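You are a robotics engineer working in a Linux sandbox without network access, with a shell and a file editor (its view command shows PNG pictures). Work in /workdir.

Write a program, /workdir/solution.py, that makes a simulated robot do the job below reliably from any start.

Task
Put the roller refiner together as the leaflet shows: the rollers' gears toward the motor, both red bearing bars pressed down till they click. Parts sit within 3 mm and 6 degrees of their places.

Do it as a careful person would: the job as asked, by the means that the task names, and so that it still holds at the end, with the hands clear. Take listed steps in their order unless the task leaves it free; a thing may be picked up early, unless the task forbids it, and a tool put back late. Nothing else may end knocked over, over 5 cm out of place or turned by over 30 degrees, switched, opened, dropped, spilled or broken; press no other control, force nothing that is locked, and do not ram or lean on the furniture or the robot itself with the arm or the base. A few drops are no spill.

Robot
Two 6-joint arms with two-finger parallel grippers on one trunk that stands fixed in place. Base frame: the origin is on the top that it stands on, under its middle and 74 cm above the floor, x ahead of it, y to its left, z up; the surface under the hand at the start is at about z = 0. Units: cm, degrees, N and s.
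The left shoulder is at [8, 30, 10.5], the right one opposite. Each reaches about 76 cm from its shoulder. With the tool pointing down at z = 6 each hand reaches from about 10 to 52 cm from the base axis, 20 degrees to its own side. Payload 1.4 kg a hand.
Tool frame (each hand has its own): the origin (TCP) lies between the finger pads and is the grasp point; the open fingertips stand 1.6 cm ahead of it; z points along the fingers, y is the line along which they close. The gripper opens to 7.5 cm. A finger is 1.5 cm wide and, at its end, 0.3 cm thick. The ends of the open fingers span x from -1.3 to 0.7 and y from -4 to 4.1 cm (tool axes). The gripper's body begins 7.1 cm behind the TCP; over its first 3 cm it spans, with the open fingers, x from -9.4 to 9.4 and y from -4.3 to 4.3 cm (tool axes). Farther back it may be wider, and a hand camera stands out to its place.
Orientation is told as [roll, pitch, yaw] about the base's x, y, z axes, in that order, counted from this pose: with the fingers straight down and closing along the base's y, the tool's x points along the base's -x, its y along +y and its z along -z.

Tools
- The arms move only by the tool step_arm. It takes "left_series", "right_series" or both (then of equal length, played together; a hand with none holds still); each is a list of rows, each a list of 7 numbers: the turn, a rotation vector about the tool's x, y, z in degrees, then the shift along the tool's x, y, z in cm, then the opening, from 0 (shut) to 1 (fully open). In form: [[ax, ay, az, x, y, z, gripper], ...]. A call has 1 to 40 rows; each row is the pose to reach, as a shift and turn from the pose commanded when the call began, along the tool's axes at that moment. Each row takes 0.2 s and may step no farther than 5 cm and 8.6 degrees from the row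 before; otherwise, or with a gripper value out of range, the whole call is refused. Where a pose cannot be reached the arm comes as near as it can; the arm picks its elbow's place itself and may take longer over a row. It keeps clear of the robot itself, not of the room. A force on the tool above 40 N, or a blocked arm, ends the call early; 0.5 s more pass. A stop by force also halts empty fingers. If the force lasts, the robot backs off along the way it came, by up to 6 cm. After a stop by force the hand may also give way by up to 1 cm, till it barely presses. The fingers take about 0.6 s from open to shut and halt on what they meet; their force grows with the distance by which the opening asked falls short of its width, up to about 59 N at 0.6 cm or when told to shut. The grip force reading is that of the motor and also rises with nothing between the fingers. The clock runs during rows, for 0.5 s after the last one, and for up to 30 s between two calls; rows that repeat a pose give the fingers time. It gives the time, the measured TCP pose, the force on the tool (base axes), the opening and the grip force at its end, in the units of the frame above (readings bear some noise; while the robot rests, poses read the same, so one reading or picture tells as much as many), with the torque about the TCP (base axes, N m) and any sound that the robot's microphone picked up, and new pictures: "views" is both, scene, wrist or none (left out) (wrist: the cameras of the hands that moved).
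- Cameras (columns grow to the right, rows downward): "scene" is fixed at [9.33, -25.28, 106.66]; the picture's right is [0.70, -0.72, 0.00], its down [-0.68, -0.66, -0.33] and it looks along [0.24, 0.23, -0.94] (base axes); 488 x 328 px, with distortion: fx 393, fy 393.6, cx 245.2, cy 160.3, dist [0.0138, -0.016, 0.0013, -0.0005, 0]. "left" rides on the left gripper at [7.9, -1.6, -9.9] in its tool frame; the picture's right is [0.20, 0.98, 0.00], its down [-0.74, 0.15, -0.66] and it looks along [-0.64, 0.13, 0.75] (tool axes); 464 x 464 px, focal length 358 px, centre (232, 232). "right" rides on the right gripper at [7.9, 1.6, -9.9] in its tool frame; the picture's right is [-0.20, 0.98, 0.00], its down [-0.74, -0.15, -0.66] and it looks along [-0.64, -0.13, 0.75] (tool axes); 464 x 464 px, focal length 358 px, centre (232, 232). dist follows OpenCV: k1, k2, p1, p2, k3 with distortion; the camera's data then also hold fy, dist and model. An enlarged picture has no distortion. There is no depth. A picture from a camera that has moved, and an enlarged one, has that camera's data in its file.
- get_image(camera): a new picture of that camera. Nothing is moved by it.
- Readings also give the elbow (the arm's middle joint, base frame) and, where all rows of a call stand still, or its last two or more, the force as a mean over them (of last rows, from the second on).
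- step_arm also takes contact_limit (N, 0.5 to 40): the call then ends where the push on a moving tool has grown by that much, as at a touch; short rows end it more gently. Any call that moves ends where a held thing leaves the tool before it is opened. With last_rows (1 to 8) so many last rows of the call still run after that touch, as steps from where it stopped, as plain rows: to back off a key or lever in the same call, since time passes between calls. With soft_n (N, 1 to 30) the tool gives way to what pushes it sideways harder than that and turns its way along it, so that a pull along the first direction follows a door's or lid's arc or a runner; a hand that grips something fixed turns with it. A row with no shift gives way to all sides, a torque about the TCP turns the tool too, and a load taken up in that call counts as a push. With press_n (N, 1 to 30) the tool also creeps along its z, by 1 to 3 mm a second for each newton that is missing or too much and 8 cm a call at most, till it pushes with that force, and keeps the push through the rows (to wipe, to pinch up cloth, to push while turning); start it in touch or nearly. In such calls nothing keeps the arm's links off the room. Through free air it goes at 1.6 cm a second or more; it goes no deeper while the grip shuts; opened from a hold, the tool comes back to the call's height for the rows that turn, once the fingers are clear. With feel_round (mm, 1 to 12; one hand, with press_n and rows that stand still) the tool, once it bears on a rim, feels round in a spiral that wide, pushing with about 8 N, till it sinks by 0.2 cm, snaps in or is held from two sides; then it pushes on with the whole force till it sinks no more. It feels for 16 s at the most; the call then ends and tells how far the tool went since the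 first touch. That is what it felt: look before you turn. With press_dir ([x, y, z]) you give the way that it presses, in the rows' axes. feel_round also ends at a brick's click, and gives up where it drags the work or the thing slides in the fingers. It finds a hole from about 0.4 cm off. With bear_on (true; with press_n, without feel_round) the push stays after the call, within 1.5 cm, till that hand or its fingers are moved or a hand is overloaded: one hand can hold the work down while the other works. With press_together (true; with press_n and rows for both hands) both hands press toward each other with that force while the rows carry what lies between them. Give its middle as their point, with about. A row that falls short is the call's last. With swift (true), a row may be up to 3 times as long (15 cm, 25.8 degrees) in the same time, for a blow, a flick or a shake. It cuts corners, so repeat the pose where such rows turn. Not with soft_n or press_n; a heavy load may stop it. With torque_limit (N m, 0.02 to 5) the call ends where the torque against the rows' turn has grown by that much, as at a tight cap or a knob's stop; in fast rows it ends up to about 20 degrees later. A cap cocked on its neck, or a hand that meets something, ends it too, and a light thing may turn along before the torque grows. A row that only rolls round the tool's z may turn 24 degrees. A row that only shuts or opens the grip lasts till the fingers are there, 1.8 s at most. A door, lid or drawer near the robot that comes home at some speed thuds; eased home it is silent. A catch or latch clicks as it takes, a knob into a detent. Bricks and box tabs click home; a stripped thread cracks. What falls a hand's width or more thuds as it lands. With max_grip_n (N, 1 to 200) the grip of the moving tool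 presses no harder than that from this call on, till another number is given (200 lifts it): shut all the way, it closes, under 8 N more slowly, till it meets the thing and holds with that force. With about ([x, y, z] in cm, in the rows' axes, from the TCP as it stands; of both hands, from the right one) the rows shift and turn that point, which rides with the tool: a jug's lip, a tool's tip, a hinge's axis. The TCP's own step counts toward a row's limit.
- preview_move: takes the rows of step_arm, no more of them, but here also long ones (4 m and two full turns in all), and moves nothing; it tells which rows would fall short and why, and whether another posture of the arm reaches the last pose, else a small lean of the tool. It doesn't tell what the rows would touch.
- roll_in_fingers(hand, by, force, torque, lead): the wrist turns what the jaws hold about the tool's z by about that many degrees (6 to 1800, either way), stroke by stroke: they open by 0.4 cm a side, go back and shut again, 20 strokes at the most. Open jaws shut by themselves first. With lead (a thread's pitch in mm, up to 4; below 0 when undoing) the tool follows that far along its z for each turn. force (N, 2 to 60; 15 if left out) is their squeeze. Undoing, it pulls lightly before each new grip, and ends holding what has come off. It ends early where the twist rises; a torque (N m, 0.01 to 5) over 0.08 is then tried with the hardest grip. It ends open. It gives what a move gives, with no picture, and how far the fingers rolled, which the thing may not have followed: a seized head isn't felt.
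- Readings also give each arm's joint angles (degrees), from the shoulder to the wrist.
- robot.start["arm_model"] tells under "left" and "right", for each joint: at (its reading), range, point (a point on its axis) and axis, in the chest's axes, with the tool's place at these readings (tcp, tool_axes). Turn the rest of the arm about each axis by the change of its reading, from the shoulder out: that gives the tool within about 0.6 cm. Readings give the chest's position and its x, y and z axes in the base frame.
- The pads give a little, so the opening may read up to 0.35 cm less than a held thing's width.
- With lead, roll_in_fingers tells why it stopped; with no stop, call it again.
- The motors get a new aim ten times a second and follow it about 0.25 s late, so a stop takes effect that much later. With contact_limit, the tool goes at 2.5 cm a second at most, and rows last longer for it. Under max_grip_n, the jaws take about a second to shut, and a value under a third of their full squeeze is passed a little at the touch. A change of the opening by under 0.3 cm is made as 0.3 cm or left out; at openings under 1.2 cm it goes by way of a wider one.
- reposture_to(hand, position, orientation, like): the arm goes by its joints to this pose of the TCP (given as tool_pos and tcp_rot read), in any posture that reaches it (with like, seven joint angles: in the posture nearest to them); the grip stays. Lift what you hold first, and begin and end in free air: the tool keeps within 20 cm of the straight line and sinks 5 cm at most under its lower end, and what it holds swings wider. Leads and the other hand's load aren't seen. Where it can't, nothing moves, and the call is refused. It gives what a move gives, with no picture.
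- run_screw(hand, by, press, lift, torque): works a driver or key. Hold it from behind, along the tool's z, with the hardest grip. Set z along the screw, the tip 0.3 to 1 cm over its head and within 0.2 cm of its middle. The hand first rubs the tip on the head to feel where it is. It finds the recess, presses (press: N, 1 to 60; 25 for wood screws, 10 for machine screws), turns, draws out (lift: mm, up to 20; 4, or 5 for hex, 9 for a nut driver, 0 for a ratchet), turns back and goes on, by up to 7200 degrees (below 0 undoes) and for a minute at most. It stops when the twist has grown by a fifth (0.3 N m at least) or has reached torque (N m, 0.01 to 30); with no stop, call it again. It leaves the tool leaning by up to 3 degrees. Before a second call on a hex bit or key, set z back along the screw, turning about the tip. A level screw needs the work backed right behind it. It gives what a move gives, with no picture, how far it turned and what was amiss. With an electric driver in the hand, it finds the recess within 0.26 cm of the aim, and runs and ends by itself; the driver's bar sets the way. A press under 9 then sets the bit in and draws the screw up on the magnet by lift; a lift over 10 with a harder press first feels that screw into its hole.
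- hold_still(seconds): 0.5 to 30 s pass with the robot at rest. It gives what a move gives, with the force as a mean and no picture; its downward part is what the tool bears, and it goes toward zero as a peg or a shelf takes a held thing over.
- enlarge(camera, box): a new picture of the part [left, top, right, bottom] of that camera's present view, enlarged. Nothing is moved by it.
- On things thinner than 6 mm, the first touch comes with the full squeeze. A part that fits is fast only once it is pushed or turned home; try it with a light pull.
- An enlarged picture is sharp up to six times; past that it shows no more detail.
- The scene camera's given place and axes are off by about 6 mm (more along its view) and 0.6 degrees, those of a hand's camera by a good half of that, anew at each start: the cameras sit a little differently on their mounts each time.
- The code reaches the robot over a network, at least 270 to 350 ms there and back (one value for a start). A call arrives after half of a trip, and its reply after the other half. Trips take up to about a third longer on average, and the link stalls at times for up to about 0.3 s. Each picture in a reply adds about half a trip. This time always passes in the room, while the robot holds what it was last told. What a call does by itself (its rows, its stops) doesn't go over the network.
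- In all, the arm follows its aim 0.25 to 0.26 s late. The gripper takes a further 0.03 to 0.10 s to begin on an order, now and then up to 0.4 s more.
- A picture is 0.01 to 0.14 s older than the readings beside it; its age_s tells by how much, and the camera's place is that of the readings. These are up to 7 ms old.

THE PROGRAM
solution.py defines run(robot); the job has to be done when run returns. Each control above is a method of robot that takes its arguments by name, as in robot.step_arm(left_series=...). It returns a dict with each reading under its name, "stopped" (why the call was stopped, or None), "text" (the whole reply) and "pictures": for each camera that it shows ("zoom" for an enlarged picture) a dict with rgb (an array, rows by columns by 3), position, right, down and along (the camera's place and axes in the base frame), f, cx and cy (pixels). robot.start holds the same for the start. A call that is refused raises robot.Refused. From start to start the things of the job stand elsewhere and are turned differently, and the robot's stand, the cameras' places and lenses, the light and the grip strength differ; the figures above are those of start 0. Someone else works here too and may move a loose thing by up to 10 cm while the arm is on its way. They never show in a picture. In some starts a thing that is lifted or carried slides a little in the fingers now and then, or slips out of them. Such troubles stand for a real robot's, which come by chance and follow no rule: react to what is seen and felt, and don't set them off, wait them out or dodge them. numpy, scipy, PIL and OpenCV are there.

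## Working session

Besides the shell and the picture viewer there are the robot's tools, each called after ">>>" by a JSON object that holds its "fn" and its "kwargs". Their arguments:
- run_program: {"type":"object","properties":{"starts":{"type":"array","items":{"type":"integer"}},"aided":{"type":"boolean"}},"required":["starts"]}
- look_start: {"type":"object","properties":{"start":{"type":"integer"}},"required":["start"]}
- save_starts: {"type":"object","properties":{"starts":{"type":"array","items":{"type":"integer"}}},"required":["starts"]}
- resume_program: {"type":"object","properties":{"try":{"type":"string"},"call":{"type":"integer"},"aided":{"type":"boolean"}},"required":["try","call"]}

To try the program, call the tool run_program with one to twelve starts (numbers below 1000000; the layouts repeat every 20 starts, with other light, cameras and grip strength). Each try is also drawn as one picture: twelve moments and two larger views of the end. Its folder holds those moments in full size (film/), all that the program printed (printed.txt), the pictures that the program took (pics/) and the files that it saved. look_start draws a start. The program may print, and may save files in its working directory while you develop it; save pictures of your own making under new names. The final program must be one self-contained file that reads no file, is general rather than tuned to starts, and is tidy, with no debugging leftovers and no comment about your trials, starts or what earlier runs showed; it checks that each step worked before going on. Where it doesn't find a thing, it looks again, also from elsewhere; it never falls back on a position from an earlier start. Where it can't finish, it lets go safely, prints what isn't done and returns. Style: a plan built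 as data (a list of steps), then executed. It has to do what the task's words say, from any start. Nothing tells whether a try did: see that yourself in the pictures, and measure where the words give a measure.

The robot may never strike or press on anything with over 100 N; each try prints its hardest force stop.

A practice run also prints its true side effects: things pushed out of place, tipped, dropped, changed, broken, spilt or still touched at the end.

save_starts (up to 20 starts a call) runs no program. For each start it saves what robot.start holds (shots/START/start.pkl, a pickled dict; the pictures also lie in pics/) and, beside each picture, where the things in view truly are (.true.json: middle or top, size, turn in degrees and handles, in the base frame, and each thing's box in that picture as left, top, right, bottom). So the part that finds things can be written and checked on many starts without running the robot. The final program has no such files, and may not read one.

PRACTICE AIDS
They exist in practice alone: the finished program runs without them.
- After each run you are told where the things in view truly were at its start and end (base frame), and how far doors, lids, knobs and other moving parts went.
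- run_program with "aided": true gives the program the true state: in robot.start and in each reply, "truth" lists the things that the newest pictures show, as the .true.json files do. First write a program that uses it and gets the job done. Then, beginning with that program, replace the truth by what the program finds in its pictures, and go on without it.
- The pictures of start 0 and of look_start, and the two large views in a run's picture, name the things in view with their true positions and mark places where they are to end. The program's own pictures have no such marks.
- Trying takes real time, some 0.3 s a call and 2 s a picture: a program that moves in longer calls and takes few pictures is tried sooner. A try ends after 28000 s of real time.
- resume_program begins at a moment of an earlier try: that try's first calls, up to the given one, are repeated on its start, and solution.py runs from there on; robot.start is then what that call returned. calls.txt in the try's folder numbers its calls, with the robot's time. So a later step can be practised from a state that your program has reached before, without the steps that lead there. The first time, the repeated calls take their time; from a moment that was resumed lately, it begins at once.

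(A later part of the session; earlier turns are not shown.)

```bash
cd /workdir && cat dev/solution_dev.py && cat py && cat dev/src/10_* dev/src/20_*
```

```text
import sys;sys.path.insert(0,'/workdir/dev')
import main, devrun
def run(robot):
    devrun.run(robot, main)
#!/bin/bash
cd /workdir; python3 dev/build.py; PYTHONPATH=$PYTHONPATH:/workdir/dev OMP_NUM_THREADS=1 OPENBLAS_NUM_THREADS=1 exec python3 "$@"
"""Puts the roller refiner together with two arms and their hand cameras.

Every part has a model of convex solids. Parts are found by fitting the models'
edges to the pictures, and each grasp and each insertion is steered by what the
hand's own camera sees. Lengths are in cm and angles in degrees; a pose is a
4 x 4 matrix.
"""
import collections
import contextlib
import copy
import functools
import itertools
from dataclasses import dataclass

import cv2
import numpy as np
from scipy.linalg import eigvalsh
from scipy.optimize import least_squares
from scipy.sparse.csgraph import dijkstra
from scipy.spatial import ConvexHull
from scipy.spatial.distance import cdist
from scipy.spatial.transform import Rotation

X, Y, Z = 0, 1, 2
norm = np.linalg.norm


class Setback(Exception):
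    """Something didn't go as planned; the step may be tried again."""


class NoWay(Setback):
    """An arm finds no free way to a posture."""


# ---------------------------------------------------------------- geometry

def unit(v):
    return v / (norm(v, axis=-1, keepdims=True) + 1e-12)


def pose(R=np.eye(3), p=(0, 0, 0)):
    R, p = np.asarray(R), np.asarray(p)
    T = np.zeros(np.broadcast_shapes(R.shape[:-2], p.shape[:-1]) + (4, 4))
    T[..., :3, :3], T[..., :3, 3], T[..., 3, 3] = R, p, 1
    return T


def shift(x=0.0, y=0.0, z=0.0):
    return pose(p=np.stack(np.broadcast_arrays(x, y, z), axis=-1))


def spin(axis, degrees):
    angle = np.radians(degrees)
    T = np.zeros(np.shape(angle) + (4, 4))
    i, j = (axis + 1) % 3, (axis + 2) % 3
    T[..., axis, axis] = T[..., 3, 3] = 1
    T[..., i, i] = T[..., j, j] = np.cos(angle)
    T[..., j, i], T[..., i, j] = np.sin(angle), -np.sin(angle)
    return T


def inv(T):
    R = np.swapaxes(T[..., :3, :3], -1, -2)
    return pose(R, -(R @ T[..., :3, 3:])[..., 0])


def carry(T, points):
    """Points (n x 3) of a frame, as seen from outside it."""
    return np.asarray(points) @ np.swapaxes(T[..., :3, :3], -1, -2) + T[..., None, :3, 3]


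def turn(vector):
    return Rotation.from_rotvec(vector, degrees=True).as_matrix()


def turn_of(T):
    return Rotation.from_matrix(T[..., :3, :3]).as_rotvec(degrees=True)


def nudge(T, step, centre):
    """T, turned by step[:3] about a centre and shifted by step[3:]."""
    R = turn(step[:3])
    return pose(R, centre - R @ centre + step[3:]) @ T


def apart(A, B, point=(0, 0, 0)):
    """Distance (at a point of the frame) and angle between two poses."""
    distance = norm(carry(A, [point]) - carry(B, [point]), axis=-1)[..., 0]
    return distance, norm(turn_of(inv(A) @ B), axis=-1)


def between(A, B, fractions):
    fractions = np.asarray(fractions, float)[:, None]
    return pose(A[:3, :3] @ turn(fractions * turn_of(inv(A) @ B)),
                A[:3, 3] + fractions * (B[:3, 3] - A[:3, 3]))


def box(x, y, z):
    return np.array(list(itertools.product(x, y, z)), float)


def prism(axis, span, outline):
    return np.array([np.insert(np.array(p, float), axis, s) for s in span for p in outline])


def circle(centre, radius, sides):
    angle = (np.arange(sides) + 0.5) * 2 * np.pi / sides
    radius *= (1 + 1 / np.cos(np.pi / sides)) / 2
    return centre + radius * np.c_[np.cos(angle), np.sin(angle)]


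def lathe(axis, centre, profile, sides):
    return np.vstack([prism(axis, [s], circle(centre, r, sides)) for s, r in profile])


def rounded(x, y, radius, steps=4, inset=0.0):
    """Outline of a rectangle with round corners."""
    gap, outline = inset + radius, []
    for k, (i, j) in enumerate([(1, 1), (0, 1), (0, 0), (1, 0)]):
        angle = (k + np.linspace(0, 1, steps)) * np.pi / 2
        centre = (x[i] + gap * (1 - 2 * i), y[j] + gap * (1 - 2 * j))
        outline += list(centre + radius * np.c_[np.cos(angle), np.sin(angle)])
    return outline


class Shape:
    """A union of convex solids, with sample points along the edges that can show.

    solids: (corners, paint); marks: (outline, normal, paint), drawn on a face.
    """

    def __init__(self, solids, marks=(), gap=0.2):
        self.solids = [corners for corners, _ in solids]
        planes, edges = [], []
        for corners, paint in solids:
            hull = ConvexHull(corners)
            eq = hull.equations
            face = np.argmax(np.abs(eq[:, None] - eq[None]).sum(2) < 1e-4, axis=1)
            planes.append(eq[np.unique(face)])
            for f, neighbours in enumerate(hull.neighbors):
                for k, g in enumerate(neighbours):
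                    if f < g and face[f] != face[g]:
                        a, b = corners[np.delete(hull.simplices[f], k)]
                        edges.append((a, b, eq[f, :3], eq[g, :3], paint, False))
        for outline, normal, paint in marks:
            edges += [(a, b, normal, normal, paint, True)
                      for a, b in zip(outline, np.roll(outline, 1, axis=0))]
        self.planes = np.vstack(planes).astype(np.float32)
        self.first = np.cumsum([0] + [len(p) for p in planes[:-1]])
        self.corners = np.vstack(self.solids)
        self.middle = (self.corners.min(0) + self.corners.max(0)) / 2
        self.half = np.ptp(self.corners, axis=0) / 2
        self.radius = norm(self.corners - self.middle, axis=1).max()
        self._sample(*map(np.array, zip(*edges)), gap)

    def _sample(self, a, b, n1, n2, paint, mark, gap):
        length = norm(b - a, axis=1)
        count = np.maximum(np.round(length / gap), 1).astype(int)
        edge = np.repeat(np.arange(len(a)), count)
        t = (np.arange(len(edge)) - (np.cumsum(count) - count)[edge] + 0.5) / count[edge]
        a, b, n1, n2, paint, mark = (v[edge] for v in (a, b, n1, n2, paint, mark))
        points, along = a + (b - a) * t[:, None], unit(b - a)
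        # An edge that is flush with another solid, or buried in it, doesn't show.
        side, flat = np.cross(along, n1), (n1 * n2).sum(1) > 0.8
        buried = sum(self.distance(points + 0.03 * (np.cos(w) * n1 + np.sin(w) * side)) < 0
                     for w in (np.arange(12) + 0.5) * np.pi / 6)
        bare = (self.distance(points + 0.02 * n1) > 0) & (self.distance(points + 0.02 * n2) > 0)
        keep = mark | np.where(buried == 6, bare & flat, buried < 11)
        self.points, self.along, self.n1, self.n2 = points[keep], along[keep], n1[keep], n2[keep]
        self.paint, self.sharp, self.hollow = paint[keep], (mark | ~flat)[keep], (buried > 6)[keep]
        self.length = (length / count)[edge][keep]

    def spaced(self, gap):
        """Edge points, thinned out to about one in each cube of that size."""
        return self.points[np.unique(np.round(self.points / gap), axis=0, return_index=True)[1]]

    def distance(self, points, within=np.inf):
        """How far points lie outside at least (below 0: inside); rough beyond `within`."""
        result = (np.abs(points - self.middle) - self.half).max(-1)
        near = result < within
        if near.any():
            d = points[near].astype(np.float32) @ self.planes[:, :3].T + self.planes[:, 3]
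            result[near] = np.maximum.reduceat(d, self.first, axis=1).min(1)
        return result

    def hides(self, eye, points, grow=-0.004):
        """Which points the shape, grown by a margin, hides from an eye."""
        length, ray, centre = norm(points - eye, axis=1), unit(points - eye), self.middle - eye
        near = centre @ centre - (ray @ centre) ** 2 < (self.radius + grow) ** 2
        hidden = np.zeros(len(points), bool)
        if near.any():
            rate = ray[near].astype(np.float32) @ self.planes[:, :3].T
            rate[rate == 0] = 1e-9
            t = (grow - self.planes[:, :3] @ eye - self.planes[:, 3]).astype(np.float32) / rate
            enter = np.maximum.reduceat(np.where(rate < 0, t, 0), self.first, axis=1)
            leave = np.minimum.reduceat(np.where(rate > 0, t, 1e9), self.first, axis=1)
            hidden[near] = ((enter < leave) & (enter < length[near, None] - 0.06)).any(1)
        return hidden

    def edges_seen(self, eye, most):
        """The edge points that show from an eye, which are on a rim, and the length for each."""
        front1 = ((eye - self.points) * self.n1).sum(1) > 0
        front2 = ((eye - self.points) * self.n2).sum(1) > 0
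        rim = (front1 != front2) & ~self.hollow
        k = np.flatnonzero(rim | (self.hollow & (front1 | front2)) | (self.sharp & front1 & front2))
        stride = 1 + len(k) // most
        k = k[::stride][~self.hides(eye, self.points[k[::stride]])]
        return k, rim[k], stride * self.length[k]


def clearance(first, second, within=1.0):
    """The least gap between two lists of (shape, pose), up to `within`."""
    gap = within
    for (a, A), (b, B) in itertools.product(first, second):
        T = inv(B) @ A
        if b.distance(carry(T, [a.middle]), 0)[0] < a.radius + within:
            gap = min(gap, b.distance(carry(T, a.points), gap).min(),
                      a.distance(carry(inv(T), b.points), gap).min())
    return gap


# ------------------------------------------------------------------ models

WALL_X, WALL_TOP, SLOT_PITCH, PIN_TOP = 4.4, 8.0, 4.1, 10.6
BOARD_TOP, LEAFLET_LEAN = 0.9, 27


def refiner_shape():
    """Origin under the middle roller on the board's top, x toward the motor."""
    px, py = (-5.96, 12.2), (-11.28, 10.04)
    solids = [(np.vstack([prism(Z, (0.68, 1.15), rounded(px, py, 0.35)),
                          prism(Z, (0.53, 1.3), rounded(px, py, 0.2, inset=0.15))]), "cream")]
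    solids += [(lathe(Z, foot, [(0, 0.95), (0.53, 0.95)], 12), "black")
               for foot in itertools.product((-5.17, 11.41), (-10.49, 9.25))]
    for x in (-WALL_X, WALL_X):
        span = (x - 0.39, x + 0.39)
        solids += [(box(span, (-6.8, 6.8), (1.3, 5.05)), "cream"),
                   (box(span, (-10.2, -6.8), (1.3, 4.58)), "cream")]
        for a, b in ((-6.8, -4.71), (-3.49, -0.61), (0.61, 3.49), (4.71, 6.8)):
            solids.append((prism(X, span, [(a, 5.05), (b, 5.05), (b, 7.7), (b - 0.29, WALL_TOP),
                                           (a + 0.29, WALL_TOP), (a, 7.7)]), "cream"))
        for y, foot, top in ((SLOT_PITCH / 2, WALL_TOP, PIN_TOP), (-9.2, 4.58, 6.4)):
            solids.append((lathe(Z, (x, y), [(foot, 0.245), (top - 0.3, 0.245), (top, 0.1)], 12),
                           "steel"))
    solids += [(box((-2, 2), (y - 0.24, y + 0.24), (1.3, 2)), "cream") for y in (-9.2, 9.2)]
    motor = [prism(Z, (2.28 - 0.9 * np.sin(a), 6.93 + 0.9 * np.sin(a)),
                   rounded((6.6, 11.81), (-6.23, 6.23), 0.9 * np.cos(a) + 0.01,
                           inset=0.9 * (1 - np.cos(a)))) for a in np.radians([0, 30, 60, 90])]
    solids += [(np.vstack(motor), "cream"),
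               (lathe(Z, (9.2, -4), [(7.83, 0.67), (8.25, 0.67)], 20), "green"),
               (lathe(X, (0, 2.56), [(5, 0.84), (6.6, 0.84)], 20), "brass")]
    marks = [(prism(Z, [7.84], [(7.8, y - 0.15), (10.6, y - 0.15), (10.6, y + 0.15),
                                (7.8, y + 0.15)]), (0, 0, 1), "black")
             for y in -0.95 + 0.8 * np.arange(7)]
    marks.append((prism(X, [-4.81], [(-4.49, 1.92), (4.49, 1.92), (4.49, 4.45), (-4.49, 4.45)]),
                  (-1, 0, 0), "navy"))
    return Shape(solids, marks)


def board_shape():
    """The kit's board with its stands, rails and posts, in the refiner's frame."""
    solids = [(box((-11.7, 16.3), (-39, 37), (-4, 0)), "green")]
    for x, y, side in itertools.product((2.95, 11.75), (17.5, 24.5, 31.5), (-1, 1)):
        solids.append((prism(X, (x - 0.4, x + 0.4), [(y, 0), (y + 1.4 * side, 0), (y, 2.3),
                             (y + 1.4 * side, 3.5), (y + side, 3.5)]), "grey"))
    solids += [(box((x + 0.42 * side, x + 0.9 * side), (-31.2, -20.2), (0, 1)), "grey")
               for x in (-2.7, -7.7) for side in (-1, 1)]
    solids += [(lathe(Z, (x, -32.5), [(0, 0.5), (1.85, 0.5), (2.9, 0.2)], 8), "black")
               for x in (3.9, 12.7)]
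    return Shape(solids, gap=0.4)


def pan_shape():
    outer = rounded((-8.5, 8.5), (-3.67, 3.67), 0.36, 3)
    inner = rounded((-8.5, 8.5), (-3.67, 3.67), 0.26, 3, inset=0.1)
    walls = [(prism(Z, (0, 1.6), [outer[k - 1], outer[k], inner[k], inner[k - 1]]), "steel")
             for k in range(len(outer))]
    return Shape([(prism(Z, (0, 0.06), inner), "steel")] + walls)


def roller_shape():
    """Along x, with the gear toward +x."""
    return Shape([(lathe(X, (0, 0), [(-3.8, 1.9), (-3.7, 2), (3.7, 2), (3.8, 1.9)], 40), "steel"),
                  (lathe(X, (0, 0), [(-5.73, 0.55), (5.07, 0.55)], 20), "steel"),
                  (lathe(X, (0, 0), [(5.07, 2.07), (5.86, 2.07)], 40), "brass")])


def bar_shape():
    """Along x, with the origin on the underside and the tongues toward -z."""
    solids = [(box((-6.8, 6.8), (-0.6, 0.6), (0, 1.1)), "red")]
    solids += [(np.vstack([box((x - 0.55, x + 0.55), (-0.38, 0.38), (0, -1.55)),
                           box((x - 0.4, x + 0.4), (-0.38, 0.38), (-1.8,))]), "red")
               for x in (-SLOT_PITCH, 0, SLOT_PITCH)]
    marks = [(prism(Z, [z], circle((x, 0), 0.35, 12)), (0, 0, up), "red")
             for x in (-SLOT_PITCH / 2, SLOT_PITCH / 2) for z, up in ((0, -1), (1.1, 1))]
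    return Shape(solids, marks, gap=0.12)


def ears(low, high, paint):
    """The two bored ears of the hopper or the chute: solids and marks."""
    places = [(0, -WALL_X), (0, WALL_X)]
    return ([(lathe(Z, p, [(low, 0.65), (high, 0.65)], 20), paint) for p in places],
            [(prism(Z, [z], circle(p, 0.3, 12)), (0, 0, up), paint)
             for p in places for z, up in ((low, -1), (high, 1))])


def hopper_shape():
    solids, marks = ears(1.35, 2.28, "blue")
    end = [(-2.7, 4.2), (2.7, 4.2), (2.7, 2.62), (1.41, 0.05), (-1.41, 0.05), (-2.7, 2.62)]
    for s in (-1, 1):
        slope = [(2.7 * s, 2.62), (2.4 * s, 2.62), (1.11 * s, 0.05), (1.41 * s, 0.05)]
        solids += [(corners, "blue") for corners in (
            prism(Y, (3.5 * s, 3.2 * s), end), prism(Y, (-3.5, 3.5), slope),
            box((2.7 * s, 2.4 * s), (-3.5, 3.5), (2.62, 4.2)),
            box((-0.39, 0.39), (3.5 * s, 4.05 * s), (1.44, 2.28)))]
    return Shape(solids, marks, gap=0.15)


def chute_shape():
    """Origin between the ears' undersides; it slopes down toward +x."""
    solids, marks = ears(0, 1.2, "steel")
    side = [(-2.18, 0.85), (-2.18, 2.71), (0.99, 2.72), (3.39, 0.44), (3.39, -1.34)]
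    solids.append((prism(Y, (-3.55, 3.55), [(-2.9, 1.37), (3.39, -1.13), (3.39, -1.34),
                                            (-2.84, 1.2)]), "steel"))
    solids += [(prism(Y, (3.55 * s, 3.75 * s), side), "steel") for s in (-1, 1)]
    return Shape(solids, marks, gap=0.15)


def finger_shape(side):
    """The finger on that side of the tool's y, with its pad at y = 0."""
    sections = [box((back, front), (side * inner, side * outer), (z,))
                for z, front, back, inner, outer in (
                    (TIP, 0.57, -0.59, 0, 0.27), (-1.16, 0.58, -2.91, 0.06, 0.74),
                    (-3.62, 0.62, -5.22, 0.24, 1.75), (-4.95, 0.56, -7.62, 0.41, 2.36),
                    (-5.25, 0.56, -9.26, 0.41, 2.36), (-6.24, 0.38, -9.26, 0.47, 2.51))]
    return Shape([(np.vstack(pair), "black") for pair in zip(sections, sections[1:])])


def palm_shape():
    """The gripper behind its fingers, with the camera of either hand."""
    return Shape([(box((-9.4, 0.5), (-4.5, 4.5), (-6.2, -8.5)), "black"),
                  (lathe(Z, (-4.4, 0), [(-8.5, 2.9), (-18, 2.9)], 12), "black"),
                  (box((-9.8, -7), (-1.5, 1.5), (-8.5, -11)), "black")], gap=0.5)


TIP, PAD, FULL_OPENING = 1.55, 0.5, 7.5
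FINGERS = {side: finger_shape(side) for side in (-1, 1)}
PALM = palm_shape()
CAMERA = Shape([(box((6.6, 10.2), (-3.2, 3.2), (-8.9, -12.4)), "black"),
                (box((-2, 7), (-1.8, 1.8), (-10, -12.4)), "black")], gap=0.5)


def hand(tool, opening):
    """The (shape, pose) list of a hand; the fingers come first."""
    return ([(FINGERS[side], tool @ shift(y=side * opening / 2)) for side in (-1, 1)]
            + [(PALM, tool), (CAMERA, tool)])
```

```bash
cd /workdir && cp dev/solution_dev.py solution.py && cat dev/src/30_* dev/src/40_*
```

```text
# -------------------------------------------------------------------- arms

DOWN = np.diag([-1.0, 1, -1])
LOW = np.array([-145, -55, 25, -87, -75, -117.0])
HIGH = np.array([145, 110, 160, 87, 75, 117.0])
HOME = np.array([0, 24.4, 75.9, 79.7, 0, 0])
# For each joint: how far friction keeps it from its aim, a dying shake that
# frees it, and its stiffness in N cm for each degree.
FRICTION = np.array([0.2, 0.6, 0.33, 0.28, 0.27, 0.22])
SHAKE = np.outer((-1) ** np.arange(10) * np.linspace(1, 0.1, 10), [0.4, 0.9, 0.6, 0.5, 0.5, 0.4])
STIFFNESS = np.radians([8000, 8000, 8000, 1000, 1000, 1000])
UPPER_ARM, FOREARM, WRIST, HAND = 26.4, (-6, 24.5), 7.405, (4.4, 0, 16.635)
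LINKS = [(Z, (0, 0, 0)), (Y, (2, 0, 0)), (Y, (0, 0, UPPER_ARM)),
         (Y, (FOREARM[0], 0, FOREARM[1])), (X, (0, 0, WRIST)), (Z, (0, 0, 0))]
AXES = np.eye(3)[[axis for axis, _ in LINKS]]

# Balls that cover an arm: (frame, centre, radius). Frame 6 is the tool's; the
# finger's balls ride on the pad.
BALLS = ([(1, (0, 0, z), 5) for z in (7, 13.5, 20, 26.4)]
         + [(2, (-6, 0, z), 4.5) for z in (4, 11, 18, 24.5)]
         + [(3, (0, 0, 4), 4), (3, (-6, 0, WRIST), 4.7), (5, (0, 0, 1), 3.5), (5, (0, 0, 5.5), 3.5)]
         + [(6, (x, y, -7.6), 2.9) for x in (-6.8, -2) for y in (-2.4, 2.4)]
         + [(6, (-8.5, 0, -9.5), 2.3), (6, (0, 0, -11.3), 1.8), (6, (3.7, 0, -11), 2.2)]
         + [(6, (8.4, y, -10.5), 2.2) for y in (-1.7, 1.7)])
FINGER_BALLS = [((0, 0.15, 0.8), 0.9), ((-1, 0.4, -1.2), 1.8), ((-1.2, 0.9, -4), 2),
                ((-3.8, 0.9, -4), 2), ((-1, 1.4, -6), 2), ((-4.4, 1.4, -6), 2), ((-7.8, 1.4, -6), 2)]


def frames(q):
    """The frames of the six links and the tool, from the arm's first axis."""
    T, result = np.eye(4), []
    for k, (axis, offset) in enumerate(LINKS):
        T = T @ shift(*offset) @ spin(axis, q[..., k])
        result.append(T)
    return np.stack(result + [T @ shift(*HAND)], axis=-3)


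def joints(T):
    """The joint angles for tool poses; NaN where the arm is too short."""
    wrist = carry(T, [np.negative(HAND)])[..., 0, :]
    q1 = np.degrees(np.arctan2(wrist[..., Y], wrist[..., X]))
    local = spin(Z, -q1) @ T
    q5 = np.degrees(np.arcsin(np.clip(-local[..., Y, Z], -1, 1)))
    pitch = np.arctan2(local[..., X, Z], local[..., Z, Z]) % (2 * np.pi)
    rest = spin(X, -q5) @ spin(Y, -np.degrees(pitch)) @ local
    q6 = np.degrees(np.arctan2(rest[..., Y, X], rest[..., X, X]))
    out = np.hypot(wrist[..., X], wrist[..., Y]) - 2 - WRIST * np.sin(pitch)
    up = wrist[..., Z] - WRIST * np.cos(pitch)
    lower = np.hypot(*FOREARM)
    cosine = (out ** 2 + up ** 2 - UPPER_ARM ** 2 - lower ** 2) / (2 * UPPER_ARM * lower)
    bend = np.arccos(np.where(np.abs(cosine) <= 1, cosine, np.nan))
    q2 = np.degrees(np.arctan2(out, up)
                    - np.arctan2(lower * np.sin(bend), UPPER_ARM + lower * np.cos(bend)))
    q3 = np.degrees(bend - np.arctan2(*FOREARM))
    return np.stack([q1, q2, q3, np.degrees(pitch) - q2 - q3, q5, q6], axis=-1)


def slack(q):
    """Degrees to the nearest joint limit, or to postures in which the arm would flip over."""
    pitch = np.radians(np.cumsum(q[..., 1:4], axis=-1))
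    radius = 2 + np.sin(pitch) @ (UPPER_ARM, FOREARM[1], WRIST) + FOREARM[0] * np.cos(pitch[..., 1])
    return np.nan_to_num(np.minimum(np.minimum(q - LOW, HIGH - q).min(-1), 3 * (radius - 10)), nan=-99)


def camera_pose(picture):
    axes = np.c_[picture["right"], picture["down"], picture["along"]]
    return pose(Rotation.from_matrix(axes).as_matrix(), picture["position"])


class Arm:
    """One arm. Joint angles are as the motors read them; poses are as they truly are."""

    def __init__(self, robot, name):
        self.robot, self.name = robot, name
        self.side = 1 if name == "left" else -1
        self.base = shift(6, 30 * self.side, 10.5)
        self.set_errors(np.zeros(6), np.zeros(3))
        self.load, self.hold, self.jaws, self.clicks = None, None, FULL_OPENING, 0
        self.take(robot.start)
        self.aim, self.goal, self.sag, self.way_out = self.read, self.q, np.zeros(6), None
        self.told_mount = inv(self.read) @ camera_pose(robot.start["pictures"][name])
        self.mount = self.told_mount

    def set_errors(self, offset, rest):
        """Joint offsets. The readings hide what they do to the tool's place at home, but for a rest."""
        self.offset = offset
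        self.base_error = rest + (frames(HOME) - frames(HOME + offset))[-1, :3, 3]

    def take(self, reply):
        R = Rotation.from_euler("xyz", reply[self.name + "_tcp_rot"], degrees=True).as_matrix()
        self.read = pose(R @ DOWN, reply[self.name + "_tool_pos"])
        self.opening = reply[self.name + "_opening"]
        self.force = np.array(reply[self.name + "_wrist_force"])

    @property
    def q(self):
        return joints(inv(self.base) @ self.read)

    def frames(self, q):
        return shift(*self.base_error) @ self.base @ frames(q + self.offset)

    def tool(self, q=None):
        return self.frames(self.q if q is None else q)[..., -1, :, :]

    def solve(self, T):
        return joints(inv(shift(*self.base_error) @ self.base) @ T) - self.offset

    def balls(self, q, opening=None):
        """Centres (for each posture) and radii of balls that cover the arm and its load."""
        half = (self.opening if opening is None else opening) / 2
        balls = BALLS + [(6, (x, side * (y + half), z), r)
                         for (x, y, z), r in FINGER_BALLS for side in (-1, 1)]
        if self.load:
            balls += [(6, p, 0.7) for p in carry(inv(self.hold.tool), self.load.kind.shape.spaced(1.5))]
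        index, centres, radii = map(np.array, zip(*balls))
        T = self.frames(q)[..., index, :, :]
        return (T[..., :3, :3] @ centres[..., None])[..., 0] + T[..., :3, 3], radii

    def bearing(self, postures, point, force):
        """How far past postures the joints must aim for a point of the tool to bear down with a force."""
        links = self.frames(postures)
        levers = carry(links[..., -1, :, :], [point]) - links[..., :-1, :3, 3]
        axes = (links[..., :-1, :3, :3] @ AXES[..., None])[..., 0]
        return (np.cross(levers, (0, 0, -force)) * axes).sum(-1) / STIFFNESS

    def aims(self, postures):
        """What to command for postures, so that the soft joints bear the load there."""
        if self.load:
            middle = carry(inv(self.hold.tool), [self.load.kind.shape.middle])[0]
            postures = postures + self.bearing(postures, middle, -self.load.kind.weight)
        return self.base @ frames(postures + self.sag)[..., -1, :, :]

    def resync(self, q):
        """Gives the arm an absolute aim, so that the rows count from a known pose."""
        self.aim, self.goal = self.aims(q), q
        angles = Rotation.from_matrix(self.aim[:3, :3] @ DOWN).as_euler("xyz", degrees=True)
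        self.take(self.robot.reposture_to(hand=self.name, position=self.aim[:3, 3].tolist(),
                                          orientation=angles.tolist()))

    def follow(self, postures):
        """Commands one posture for each row; raises Setback where the arm was stopped."""
        self.send(self.aims(np.array(postures)))

    def send(self, aims):
        before = np.concatenate([[self.aim], aims[:-1]])
        counts = np.int32(np.max(np.array(apart(before, aims)) / [[4.5], [7.5]], axis=0)) + 1
        aims = np.concatenate([between(A, B, np.arange(1, n + 1) / n) for A, B, n in zip(before, aims, counts)])
        for first in range(0, len(aims), 40):
            steps = inv(self.aim) @ aims[first:first + 40]
            rows = np.c_[turn_of(steps), steps[:, :3, 3], np.full(len(steps), self.jaws / FULL_OPENING)]
            reply = self.robot.step_arm(views="none", **{self.name + "_series": rows.tolist()})
            self.take(reply)
            self.clicks += any(line.startswith("heard") and ("snap" in line or "click" in line)
                               for line in reply["text"].splitlines())
            if reply["stopped"] or "out of reach" in reply["text"]:
                self.aim, self.goal = self.read, self.q
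                raise Setback(f"the {self.name} arm was stopped: {reply['stopped'] or 'out of reach'}")
            self.aim = aims[first:first + 40][-1]

    def sweep(self, waypoints, speed=3.0):
        """Goes through postures on straight lines in joint space, easing in and out."""
        waypoints = np.vstack([self.goal, waypoints])
        dense = np.vstack([np.linspace(a, b, 60) for a, b in zip(waypoints, waypoints[1:])])
        tools = frames(dense)[:, -1]
        distance, angle = apart(tools[:-1], tools[1:])
        travelled = np.r_[0, np.cumsum(np.maximum(distance, angle / 2.2))]
        marks = [0.0]
        while marks[-1] < travelled[-1]:
            marks.append(marks[-1] + min(speed, 0.7 + 0.6 * min(marks[-1], travelled[-1] - marks[-1])))
        self.goal = waypoints[-1]
        self.follow(np.stack([np.interp(marks[1:] or marks, travelled, q) for q in dense.T], axis=1))

    def approach(self, T, step=0.4):
        """Goes straight to a pose, leading each joint by what its friction takes."""
        start = self.tool(self.goal)
        distance, angle = apart(start, T)
        count = int(max(distance, angle / 3) / step) + 2
        path = self.solve(between(start, T, np.linspace(0, 1, count + 1)))
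        if slack(path).min() < -2:
            raise Setback(f"the {self.name} arm doesn't reach there")
        self.goal = path[-1]
        self.follow(path[1:] + FRICTION * np.clip((path[-1] - path[0]) / 0.15, -1, 1))

    def settle(self, T, tolerance):
        """Brings the tool to a pose in free air, and learns how far the joints sag there."""
        self.approach(T, 0.6)
        for gain in (0.9, 0.7, 0.5, 0.4, 0.4):
            self.follow(self.goal + SHAKE)
            self.sag += gain * np.clip(self.goal - self.q, -4 * gain, 4 * gain)
            distance, angle = apart(self.tool(), T)
            if norm((self.tool() - T)[:2, 3]) < tolerance and max(distance, angle / 3) < 2 * tolerance:
                return
            if gain < 0.7 and distance > 0.5 + tolerance:
                raise Setback(f"the {self.name} arm falls short")

    def relax(self):
        """Aims at where the arm is, so that it no longer pushes on anything."""
        self.sag, self.goal = np.zeros(6), self.q
        self.follow([self.goal] * 2)

    def push(self, force):
        """Builds up a downward force at the fingertips, and lets off again."""
        share = np.r_[np.minimum(np.arange(1, 16) / 12, 1), np.linspace(0.8, 0, 5)]
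        self.follow(self.goal + np.outer(share, self.bearing(self.goal, (0, 0, TIP), force)))

    def withdraw(self):
        """Leaves a tight place by the way that was noted on going in, as far as the joints allow."""
        if self.way_out is not None:
            way = between(self.tool(self.goal), self.way_out, np.linspace(0, 1, 11))
            self.approach(way[np.cumprod(slack(self.solve(way[1:])) > -1).sum()], 0.8)
            self.way_out = None

    def set_jaws(self, opening):
        self.jaws = float(np.clip(opening, 0, FULL_OPENING))
        self.send(np.array([self.aim] * 3))

    def grips(self, width):
        """Whether the shut fingers stand as they would on something of that width."""
        return max(width - 0.45, 0.08) < self.opening < width + 0.35

    def solids(self):
        """The (shape, pose) list of the hand and its load."""
        load = [(self.load.kind.shape, self.tool() @ inv(self.hold.tool))] if self.load else []
        return hand(self.tool(), self.opening) + load


# ------------------------------------------------------------------ vision

IMAGE, FOCAL, LAST_ROW = 464, 358.1, 380
BRIGHT_PAINTS = ("red", "blue", "brass")


def hidden_by(solids, eye, points, grow=-0.004):
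    hidden = np.zeros(len(points), bool)
    for shape, T in solids:
        back = inv(T)
        hidden |= shape.hides(carry(back, [eye])[0], carry(back, points), grow)
    return hidden


def sample(image, pixels):
    return cv2.remap(image, np.ascontiguousarray(pixels, np.float32), None, cv2.INTER_LINEAR)


def slopes(image, blur):
    """Gradients with doubled angles, so that those of the colours add up."""
    image = cv2.GaussianBlur(image, (0, 0), blur)
    gx, gy = (cv2.Sobel(image, cv2.CV_32F, *order, scale=blur / 8) for order in ((1, 0), (0, 1)))
    return np.dstack([(gx * gx - gy * gy).sum(2), 2 * (gx * gy).sum(2)])


def free_pixels(mount, opening):
    """A picture that is 1 where the hand doesn't hide the room from its own camera."""
    free = np.ones((IMAGE, IMAGE), np.uint8)
    free[LAST_ROW:] = 0
    for shape, T in hand(inv(mount), opening)[:2]:
        for corners in shape.solids:
            local = carry(T, corners)
            pixels = np.int32(local[:, :2] / local[:, 2:] * FOCAL + IMAGE / 2)
            cv2.fillConvexPoly(free, cv2.convexHull(pixels), 0)
    return cv2.erode(free, np.ones((9, 9)), borderValue=0)


@dataclass
class Outline:
    """Points on the edges of a model, as a picture should show them."""
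    points: np.ndarray
    pixels: np.ndarray
    normals: np.ndarray
    weight: np.ndarray
    paint: np.ndarray
    rim: np.ndarray

    def __getitem__(self, which):
        return Outline(*(value[which] for value in vars(self).values()))


class Eye:
    """A hand's camera in one posture, and what it has in sight past the fingers and other blinds."""
    focal, centre = FOCAL, np.full(2, (IMAGE - 1) / 2)

    def __init__(self, arm, q, blinds=()):
        self.arm, self.q, self.opening, self.blinds = arm, q, arm.opening, list(blinds)
        self.place(arm.tool(q) @ arm.mount)

    def place(self, camera):
        self.camera, self.tool = camera, camera @ inv(self.arm.mount)
        self.fingers = hand(self.tool, self.opening)[:2]

    def pixels(self, points):
        local = (points - self.camera[:3, 3]) @ self.camera[:3, :3]
        return self.centre + self.focal * local[..., :2] / np.maximum(local[..., 2:], 0.01)

    def rays(self, pixels):
        local = np.insert((pixels - self.centre) / self.focal, 2, 1, axis=-1)
        return unit(local @ self.camera[:3, :3].T)

    def shows(self, points, others=()):
        pixels = self.pixels(points)
        shown = ((pixels > 3) & (pixels < (IMAGE - 4, LAST_ROW))).all(1)
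        shown[shown] = ~hidden_by(self.fingers + self.blinds + list(others), self.camera[:3, 3], points[shown])
        return shown

    def outline(self, shape, T, others=(), most=900):
        eye = self.camera[:3, 3]
        k, rim, length = shape.edges_seen(carry(inv(T), [eye])[0], most)
        points = carry(T, shape.points[k])
        pixels = self.pixels(points)
        along = (self.pixels(points + 0.01 * shape.along[k] @ T[:3, :3].T) - pixels) / 0.01
        weight = length * norm(along, axis=1)
        outline = Outline(points, pixels, unit(along[:, ::-1] * (-1, 1)), weight, shape.paint[k], rim)
        return outline[self.shows(points, others)]

    def rates(self, outline, centre):
        """How far each point moves across its edge as the model turns about a centre or shifts."""
        local = (outline.points - self.camera[:3, 3]) @ self.camera[:3, :3]
        inward = -(outline.normals * local[:, :2]).sum(1) / local[:, 2]
        rate = (self.focal / local[:, 2:] * np.c_[outline.normals, inward]) @ self.camera[:3, :3].T
        return np.c_[np.radians(np.cross(outline.points - centre, rate)), rate]

    def doubt(self, shape, T, centre, others):
        """The covariance of a model's turn about a centre and its shift, were it fitted from here."""
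        outline = self.outline(shape, T, others, 250)
        rates = self.rates(outline, centre)
        return np.linalg.inv(rates.T * outline.weight @ rates / 50 + np.diag([0.1] * 3 + [1] * 3))


class View(Eye):
    """A picture from a hand's camera. It may slip by some pixels against other pictures."""

    def __init__(self, arm, picture, blinds=()):
        super().__init__(arm, joints(inv(arm.base) @ camera_pose(picture) @ inv(arm.told_mount)), blinds)
        self.focal, self.centre = picture["f"], np.array([picture["cx"], picture["cy"]]) - 0.5
        self.rgb, self.slip = picture["rgb"], 1.5
        self.update()

    @property
    def log(self):
        return np.log(np.float32(self.rgb) + 20)

    def update(self):
        """Places the camera by the arm's present calibration."""
        self.place(self.arm.tool(self.q) @ self.arm.mount)
        self.free = free_pixels(self.arm.mount, self.opening)

    @functools.lru_cache(8)
    def paint(self, name):
        """For each pixel, how surely it has that paint."""
        r, g, b = np.moveaxis(np.log(cv2.GaussianBlur(np.float32(self.rgb), (0, 0), 0.8) + 6), 2, 0)
        if name == "steel":
            # Steel is only a little cooler than the table; the fingers are a neutral grey.
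            grey = np.median((b - r)[200:LAST_ROW][self.free[200:LAST_ROW] == 0])
            pale = (np.abs(r - g) < 0.17) & (b - g < 0.25) & (g > 4.2)
            table = np.median(np.r_[(b - r)[pale & (self.free > 0)], grey])
            excess = np.where(pale, 3 * (b - r - np.clip(table, grey - 0.08, grey - 0.03) - 0.045), -1)
        elif name == "red":
            excess = r - g - 0.5
        elif name == "blue":
            excess = np.minimum(b - g - 0.22, b - r - 0.35)
        elif name == "green":
            excess = np.minimum(g - r - 0.15, g - b + 0.05)
        else:
            excess = np.minimum(np.minimum(g - b - 0.38, r - g + 0.05), g - r + 0.65)
        return np.float32(np.clip(0.5 + 5 * excess, 0, 1))

    @functools.lru_cache(16)
    def near_paint(self, name):
        return cv2.dilate(self.paint(name), np.ones((7, 7)))

    @functools.lru_cache(12)
    def slopes(self, blur):
        return slopes(self.log, blur)

    def bears_out(self, outline, pixels):
        """How well the colours near some pixels (points x any x 2) suit the outline's paints."""
        suits = np.ones(pixels.shape[:2])
        for name in set(outline.paint) & set(BRIGHT_PAINTS):
            own = outline.paint == name
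            suits[own] = sample(self.near_paint(name), pixels[own])
        return suits

    def edges_near(self, outline, reach, blur):
        """Offsets and strengths of the picture's best edges across each point of an outline."""
        step, (nx, ny) = 0.7 * blur, outline.normals.T[..., None]
        offsets = np.arange(-int(reach / step) - 2, int(reach / step) + 3) * step
        line = outline.pixels[:, None] + offsets[:, None] * outline.normals[:, None]
        aside = 2 * blur * np.stack([-ny, nx], axis=-1)
        slope = sum(sample(self.slopes(blur), line + k * aside) for k in (-1, 0, 1)) / 3
        slope = np.sqrt(np.maximum(slope[..., 0] * (nx * nx - ny * ny) + slope[..., 1] * 2 * nx * ny, 0))
        a, b, c = slope[:, :-2], slope[:, 1:-1], slope[:, 2:]
        peak = np.where((b > a) & (b >= c), b, 0)
        at = offsets[1:-1] + step * np.clip(0.5 * (a - c) / np.minimum(a - 2 * b + c, -1e-9), -0.5, 0.5)
        strength = peak ** 2 / (peak ** 2 + 0.02 ** 2) * (0.6 + 0.4 * peak / (peak + 0.15))
        strength *= 0.1 + 0.9 * self.bears_out(outline, line[:, 1:-1])
        best = np.argsort(-strength * np.exp(-0.5 * (at / reach) ** 2), axis=1)[:, :4]
        return np.take_along_axis(at, best, 1), np.take_along_axis(strength, best, 1)

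    @functools.lru_cache(4)
    def edge_maps(self):
        """At half size: for 12 directions, how much more of an edge there is than nearby; the paints."""
        slope = slopes(cv2.resize(self.log, None, fx=0.5, fy=0.5, interpolation=cv2.INTER_AREA), 0.7)
        maps = []
        for angle in np.arange(12) * np.pi / 6:
            edge = np.maximum(2 * slope @ np.float32([np.cos(angle), np.sin(angle)]) - norm(slope, axis=2), 0)
            edge = cv2.GaussianBlur(edge / (edge + 0.03 ** 2), (0, 0), 1)
            maps.append(edge - 0.7 * cv2.blur(edge, (21, 21)))
        return np.array(maps + [0.3 * (self.near_paint(name)[::2, ::2] - 1) for name in BRIGHT_PAINTS])

    def search(self, shape, poses, reach, others=()):
        """Slides each pose over the picture by up to `reach` pixels; the best come first."""
        half, found = int(reach / 2), []
        maps = np.pad(self.edge_maps(), ((0, 0), (half, half), (half, half)))
        windows = np.lib.stride_tricks.sliding_window_view(maps, (2 * half + 1,) * 2, axis=(1, 2))
        for T in poses:
            outline = self.outline(shape, T, others, 300)
            if len(outline.weight) < 10:
                continue
            direction = np.round(np.arctan2(*outline.normals.T[::-1]) * 12 / np.pi).astype(int) % 12
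            column, row = np.round(outline.pixels.T / 2 - 0.25).astype(int)
            gains = windows[direction, row, column]
            for k, name in enumerate(BRIGHT_PAINTS):
                own = outline.paint == name
                gains[own] += windows[12 + k, row[own], column[own]]
            scores = np.tensordot(outline.weight.astype(np.float32), gains, 1)
            best = np.array(np.unravel_index(scores.argmax(), scores.shape))[::-1]
            middle = outline.pixels.mean(0)
            swing = np.degrees(np.cross(*self.rays(np.array([middle, middle + 2 * (best - half)]))))
            moved = nudge(T, np.r_[swing, 0, 0, 0], self.camera[:3, 3])
            found.append((scores.max() / np.sqrt(outline.weight.sum()), moved))
        return sorted(found, key=lambda entry: -entry[0])


def mosaic(views, image_of, points):
    """The mean of the views' images at a grid of points, and how many views show each."""
    total = count = 0
    for view in views:
        pixels = view.pixels(points)
        free = sample(view.free, pixels)
        total, count = total + free * sample(image_of(view), pixels), count + free
    return total / (count + 1e-6), count


def grid(x, y, step, height):
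    xs, ys = np.meshgrid(np.arange(*x, step), np.arange(*y, step), indexing="ij")
    return np.dstack([xs, ys, np.full(xs.shape, height)])


def match(at, strength, expected, sigma):
    """Where each point's edge most likely is, and how surely there is one."""
    likely = strength * np.exp(-0.5 * ((at - expected[:, None]) / sigma) ** 2)
    total = likely.sum(1)
    return (likely * at).sum(1) / (total + 1e-9), total / (total + 0.25)


@dataclass
class Fit:
    """A pose and how well the pictures bear it out.

    score: the share of its outline that lies on edges; length: that outline's pixels;
    weakest: the same share, for the edges that fix it in its worst direction.
    """
    pose: np.ndarray
    score: float = 0.0
    length: float = 0.0
    weakest: float = 0.0
    credit: float = 1.0

    @property
    def worth(self):
        share = min(self.score - 0.1, 2 * self.weakest)
        return self.credit * share * np.sqrt(self.length) if self.length > 150 else -np.inf


def leeway(angles, shifts, frame=np.eye(4)):
    """How far a pose may be off, about and along the axes of a frame."""
    return np.kron(np.eye(2), frame[:3, :3]) * np.r_[np.broadcast_to(angles, 3), np.broadcast_to(shifts, 3)]


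def track(views, shape, T, freedom, others=(), reach=8, outline=View.outline):
    """Fits a model's edges to the pictures, from a pose that is a few pixels off.

    Where there are several pictures, each may slip a little against the others.
    """
    start, centre, x = T, carry(T, [shape.middle])[0], np.zeros(6 + 2 * len(views))
    slips = np.diag(np.repeat([view.slip * (len(views) > 1) for view in views], 2)).reshape(len(views), 2, -1)
    for reach in np.geomspace(reach, 2, int(np.log2(reach)) + 1):
        blur, rows = 0.8 if reach < 6 else 1.5, []
        for view, slip in zip(views, slips):
            seen = outline(view, shape, T, others)
            if len(seen.weight) > 5:
                seen.pixels += slip @ x[6:]
                rates = view.rates(seen, carry(T, [shape.middle])[0]) @ freedom
                rows.append((*view.edges_near(seen, reach + 4, blur), seen.weight,
                             np.c_[rates, seen.normals @ slip]))
        if not rows:
            return Fit(start)
        (at, strength, weight, rates), last = map(np.concatenate, zip(*rows)), x
        for sigma in np.geomspace(0.6 * reach, max(0.2 * reach, 0.7), 8):
            goal, sure = match(at, strength, rates @ (x - last), sigma)
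            weighted = rates.T * weight * sure / (30 * sigma ** 2)
            x = np.linalg.solve(weighted @ rates + np.eye(len(x)), weighted @ (goal + rates @ last))
        T = nudge(start, freedom @ x[:6], centre)
    found = [match(at, strength, rates @ (x - last) + aside, 0.7)[1] for aside in (0, -3.5, 3.5)]
    support = weight * (found[0] - (found[1] + found[2]) / 2)
    shifts = rates[:, 3:6]
    weakest = eigvalsh(shifts.T * support @ shifts, shifts.T * weight @ shifts + 1e-6 * np.eye(3))[0]
    return Fit(T, support.sum() / weight.sum(), weight.sum(), weakest)


def sight(view, shape, guesses, reach, freedom, others=()):
    """A shape as one picture shows it, from guesses that are up to `reach` pixels off."""
    found = [T for _, T in view.search(shape, guesses, reach, others)[:2]]
    return max((track([view], shape, T, freedom, others, 16) for T in [guesses[0]] + found),
               key=lambda fit: fit.worth)
```

```bash
cd /workdir && cat dev/src/50_* dev/src/55_* 
```

```text
# ------------------------------------------------------------- calibration

REFINER, BOARD = refiner_shape(), board_shape()


def calibrate_mount(arm, views):
    """Only the fingers stay sharp in the mean of many pictures; they show how the camera sits."""
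    def rims(view, shape, T, others):
        outline = view.outline(shape, T, others, 3000)
        return outline[outline.rim & (carry(inv(T), outline.points)[:, Z] > -5.8)]

    mean = copy.copy(views[0])
    mean.rgb, mean.fingers = np.exp(sum(view.log for view in views) / len(views)) - 20, []
    fingers = Shape([(corners + (0, side * mean.opening / 2, 0), "black")
                     for side in FINGERS for corners in FINGERS[side].solids], gap=0.08)
    fit = track([mean], fingers, arm.tool(mean.q), leeway(0.4, 0.3), reach=16, outline=rims)
    if fit.score < 0.4:
        raise Setback(f"the {arm.name} camera doesn't show its fingers")
    arm.mount = inv(fit.pose) @ mean.camera


def find_board(views):
    """Roughly where the refiner stands: it is the bare patch in the middle of the green board."""
    points = grid((-10, 80), (-80, 60), 1, BOARD_TOP)
    green, count = mosaic(views, lambda view: view.paint("green"), points)
    green = np.pad((green - 0.5) * np.minimum(count, 1), 45)
    best, near = (-np.inf, None), grid((-45, 46), (-45, 46), 1, 0)
    for yaw in np.arange(-90, 90, 2):
        x, y = np.abs(np.moveaxis(near @ spin(Z, yaw)[:3, :2], 2, 0))
        pattern = np.select([(x < 9) & (y < 10), (x < 14) & (y < 38), (x < 19) & (y < 43)], [-1, 1, -1])
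        scores = cv2.matchTemplate(green, pattern.astype(np.float32), cv2.TM_CCORR)
        if scores.max() > best[0]:
            best = scores.max(), shift(*points[np.unravel_index(scores.argmax(), scores.shape)]) @ spin(Z, yaw)
    if best[0] < 400:
        raise Setback("the green board isn't in sight")
    return [best[1] @ spin(Z, yaw) @ shift(*-BOARD.middle[:2]) for yaw in (0, 180)]


def sight_refiner(view, T, reach, others=()):
    turns = np.array([0, -4, 4, -8, 8][:1 + 2 * (reach // 30)])
    return sight(view, REFINER, T @ spin(Z, turns), reach, leeway(3, 1), others)


def calibrate(arms, sightings, refiner):
    """Finds the joints' offsets that make all views agree; gives the refiner's pose."""
    def apply(x):
        for arm, own in zip(arms, x[3:].reshape(2, 9)):
            arm.set_errors(own[:6], own[6:])
        return shift(x[0], x[1]) @ refiner @ spin(Z, x[2])

    def misfit(x):
        T, errors = apply(x), []
        for view, seen in sightings:
            error = inv(T) @ view.arm.tool(view.q) @ view.arm.mount @ seen
            errors += [turn_of(error) / 0.3, (carry(error, [REFINER.middle])[0] - REFINER.middle) / 0.12]
        return np.concatenate(errors + [x[3:] / np.tile([0.5, 0.3, 0.8, 3, 2, 2.5, 0.2, 0.2, 0.15], 2)])

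    return apply(least_squares(misfit, np.zeros(21), loss="soft_l1").x)


def find_leaflet(views, refiner):
    """The middle of the leaflet's foot, or None: only on its own plane do the views of its print agree."""
    face = carry(spin(Y, LEAFLET_LEAN - 90), grid((0, 30), (-36, 36), 0.6, 0))
    prints, best, found = [], 300, None
    for view in views:
        grey = view.log.mean(2)
        detail = cv2.GaussianBlur(grey, (0, 0), 3) - cv2.GaussianBlur(grey, (0, 0), 9)
        prints.append((view, np.tanh(10 * detail) * cv2.erode(view.free, np.ones((21, 21)))))
    for x, yaw in itertools.product(np.arange(16, 30, 0.6), np.arange(-12, 13, 2)):
        foot = refiner @ shift(x=x) @ spin(Z, yaw)
        seen = np.array([sample(image, view.pixels(carry(foot, face))) for view, image in prints])
        agreement = (seen.sum(0) ** 2 - (seen ** 2).sum(0)) / (np.count_nonzero(seen, axis=0) + 1)
        windows = np.convolve(agreement.sum(0), np.ones(70), "same")
        if windows.max() > best:
            best, found = windows.max(), foot @ shift(y=face[0, windows.argmax(), Y])
    return found


# ------------------------------------------------------------------- parts

@dataclass(eq=False)
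class Grip:
    """The tool's pose in a part's frame, the width between the pads, and how much it is shunned."""
    tool: np.ndarray
    width: float
    cost: float = 0.0


def grips(width, closing, approach, points, cost=0.0, pitches=(-35, -20, 0, 20, 35)):
    """Grips whose pads meet the part at (x, y, z, extra cost), leaning about the closing line."""
    axes = [np.c_[np.cross(y, approach), y, approach] for y in (np.array(closing), -np.array(closing))]
    return [Grip(pose(R, point) @ spin(Y, pitch) @ shift(z=PAD - TIP), width, cost + extra)
            for *point, extra in points for R in axes for pitch in pitches]


@dataclass(eq=False)
class Kind:
    """What is known of a kind of part.

    paint, patch, patch_size: its telling colour, and where and how wide that is on it.
    rests: how it may lie, each with the turn after which it looks the same.
    alike: the turns that leave it as it is.
    gates: the heights over its seat at which it is about to enter something.
    play: how far beside and above its seat it may be seen and still count as in it.
    """
    name: str
    shape: Shape
    weight: float
    paint: str
    patch: tuple
    patch_size: float
    rests: list
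    alike: np.ndarray
    gates: tuple
    play: tuple
    grips: list


ALONG_X, ALONG_Y, ALONG_Z, FROM_ABOVE = (1, 0, 0), (0, 1, 0), (0, 0, 1), (0, 0, -1)
END_FOR_END = spin(Z, np.array([0, 180]))
PAN = Kind(
    "pan", pan_shape(), 1.4, "steel", (0, 0, 0.8), 8, [(np.eye(4), 180)], END_FOR_END, (7.3, 1.0), (0.22, 0.35),
    grips(0.1, ALONG_X, FROM_ABOVE, [(8.45, y, 1.2, abs(y) / 3) for y in (0, -1.5, 1.5)])
    + grips(0.1, ALONG_Y, FROM_ABOVE, [(x, 3.62, 1, 1) for x in (0, -4, 4)]))
ROLLER = Kind(
    "roller", roller_shape(), 4.2, "brass", (5.5, 0, 0), 3, [(np.eye(4), 360)],
    spin(X, np.arange(0, 360, 7.5)), (4.9, 3.4), (0.35, 0.35),
    grips(4, ALONG_Y, FROM_ABOVE, [(x, 0, 0, abs(x - 0.4) / 2) for x in (0.4, -0.6, 1.4)]))
BAR = Kind(
    "bar", bar_shape(), 0.3, "red", (0, 0, 0.3), 10,
    [(spin(X, 90), 360), (np.eye(4), 180), (spin(X, 180), 180)], END_FOR_END, (3.1,), (0.35, 0.9),
    grips(1.2, ALONG_Y, FROM_ABOVE, [(x, 0, 0.6, abs(x)) for x in (0, -1.2, 1.2)])
    + grips(1.1, ALONG_Z, ALONG_Y, [(x, -0.2, 0.55, abs(x) / 8) for x in (-2.05, 2.05, -5.8, 5.8)])
    + grips(1.2, ALONG_Y, ALONG_Z, [(x, 0, 0.45, 1) for x in (-2.05, 2.05, -5.8, 5.8)]))
HOPPER = Kind(
    "hopper", hopper_shape(), 0.5, "blue", (0, 0, 2.2), 6,
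    [(np.eye(4), 180), (spin(Y, 63), 360), (spin(Y, 180), 180), (spin(X, 80), 360)],
    END_FOR_END, (2.0,), (0.35, 0.3),
    grips(5.4, ALONG_X, FROM_ABOVE, [(0, y, 3.4, abs(y) / 2) for y in (0, -1.2, 1.2)])
    + grips(0.3, ALONG_Y, FROM_ABOVE, [(x, 3.35, 3.6, 1.5) for x in (0, -1.2, 1.2)],
            pitches=(-50, -35, -20, 0, 20, 35, 50))
    + grips(0.3, ALONG_X, FROM_ABOVE, [(2.55, y, 3.5, 1.5) for y in (0, -1.8, 1.8)])
    + grips(7, ALONG_Y, ALONG_X, [(-1.7, 0, 3.2, 2)], pitches=np.arange(-75, 76, 15))
    + grips(5.4, ALONG_X, ALONG_Y, [(0, -2.2, 3.4, 2)]))
CHUTE = Kind(
    "chute", chute_shape(), 1.0, "steel", (0.3, 0, 0.7), 6,
    [(spin(Y, -21), 360), (np.eye(4), 360), (spin(Y, 137), 360), (spin(Y, 180), 360)],
    np.eye(4)[None], (4.2, 2.3), (0.35, 0.3),
    grips(0.2, ALONG_Y, FROM_ABOVE, [(x, y, z, extra) for y in (-3.65, 3.65) for x, z, extra in
                                     ((-1.3, 2.1, 0.3), (1.6, 1.3, 0), (0.3, 2.3, 0.6), (2.3, 0.6, 0.3))],
          pitches=(-50, -35, -20, 0, 20, 35, 50)))

# Shut fingertips just over the middle of a bar.
PRESSES = [grip for closing in (ALONG_X, ALONG_Y) for grip in grips(0, closing, FROM_ABOVE, [(0, 0, 2.2, 0)])]


@dataclass(eq=False)
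class Part:
    """One part. Its pose is None while it is lost or in a hand; its seat is set once it sits.

    last: its pose when it got lost; tries: how often it was offered up since it was picked.
    """
    kind: Kind
    pose: np.ndarray = None
    seat: np.ndarray = None
    last: np.ndarray = None
    tries: int = 0


def patches(kind, views, points, taken):
    """The places on a grid where a kind's paint stands out most, one by one."""
    paint, count = mosaic(views, lambda view: view.paint(kind.paint), points)
    paint *= np.sqrt(np.minimum(count / 3, 1))
    for shape, T in taken:
        for height in (0, carry(T, [shape.middle])[0, Z]):
            paint[shape.distance(carry(inv(T), points * (1, 1, 0) + (0, 0, height)), 1) < 0.7] = 0
    width = 0.35 * kind.patch_size / (points[1, 0, X] - points[0, 0, X])
    amount = cv2.GaussianBlur(paint, (0, 0), width) - 0.8 * cv2.GaussianBlur(paint, (0, 0), 2.5 * width)
    while amount.max() > 0.025:
        place = points[np.unravel_index(amount.argmax(), amount.shape)]
        amount[norm(points - place, axis=-1) < 1.5 + 0.5 * kind.patch_size] = 0
        yield place


def credit(kind, T, views, others):
    """From 0 to 1: less where a part would be in the place of something else, or lacks its colour."""
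    shape, share = kind.shape, 1.0
    if any(other is shape and apart(T, P, shape.middle)[0] < 1 for other, P in others):
        return 0.0
    if kind.paint == "steel":
        points = shape.middle + shape.half * box(*[np.linspace(-0.8, 0.8, 9)] * 3)
        points = carry(T, points[shape.distance(points) < 0.3])
        share = np.concatenate([[0]] + [sample(view.paint("steel"), view.pixels(points)[None])[0]
                                        [view.shows(points, others)] for view in views]).mean()
    sunk = -clearance([(shape, T)], others + [(TABLE, shift(z=-0.3))], 0)
    return np.clip(2 - 2.5 * sunk, 0, 1) * min(0.3 + 1.5 * share, 1)


def recognise(kind, place, floor, views, others):
    """The best fit of a part that rests at about a height, with its patch of paint near a place."""
    def merit(view):
        eye = view.camera[:3, 3]
        shown = view.shows(place + box((-3, 0, 3), (-3, 0, 3), [0]) * kind.shape.radius / 5, others)
        return shown.mean() ** 2 * (eye[Z] - place[Z]) / norm(eye - place) ** 2

    views = [view for view in sorted(views, key=merit, reverse=True)[:4] if merit(view) > 0.002]
    fits = []
    for view in views[:2]:
        scale = view.focal / norm(view.camera[:3, 3] - place)
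        step = min(np.degrees(9 / (scale * kind.shape.radius)), 15)
        for rest, period in kind.rests:
            lift = floor - carry(rest, kind.shape.corners)[:, Z].min()
            patch = carry(rest, [kind.patch])[0]
            poses = (shift(*place[:2], lift) @ spin(Z, np.arange(0, period, step)) @ shift(*-patch[:2]) @ rest)
            for _, T in view.search(kind.shape, poses, 3.5 * scale, others)[:3]:
                fits.append(track([view], kind.shape, T, leeway((6, 6, 5), 1), others))
    fits = [track(views, kind.shape, fit.pose, leeway(4, 0.6), others)
            for fit in sorted(fits, key=lambda fit: -fit.worth)[:8]]
    for fit in fits:
        fit.credit = credit(kind, fit.pose, views, others)
    return max(fits, key=lambda fit: fit.worth, default=Fit(np.eye(4)))
```

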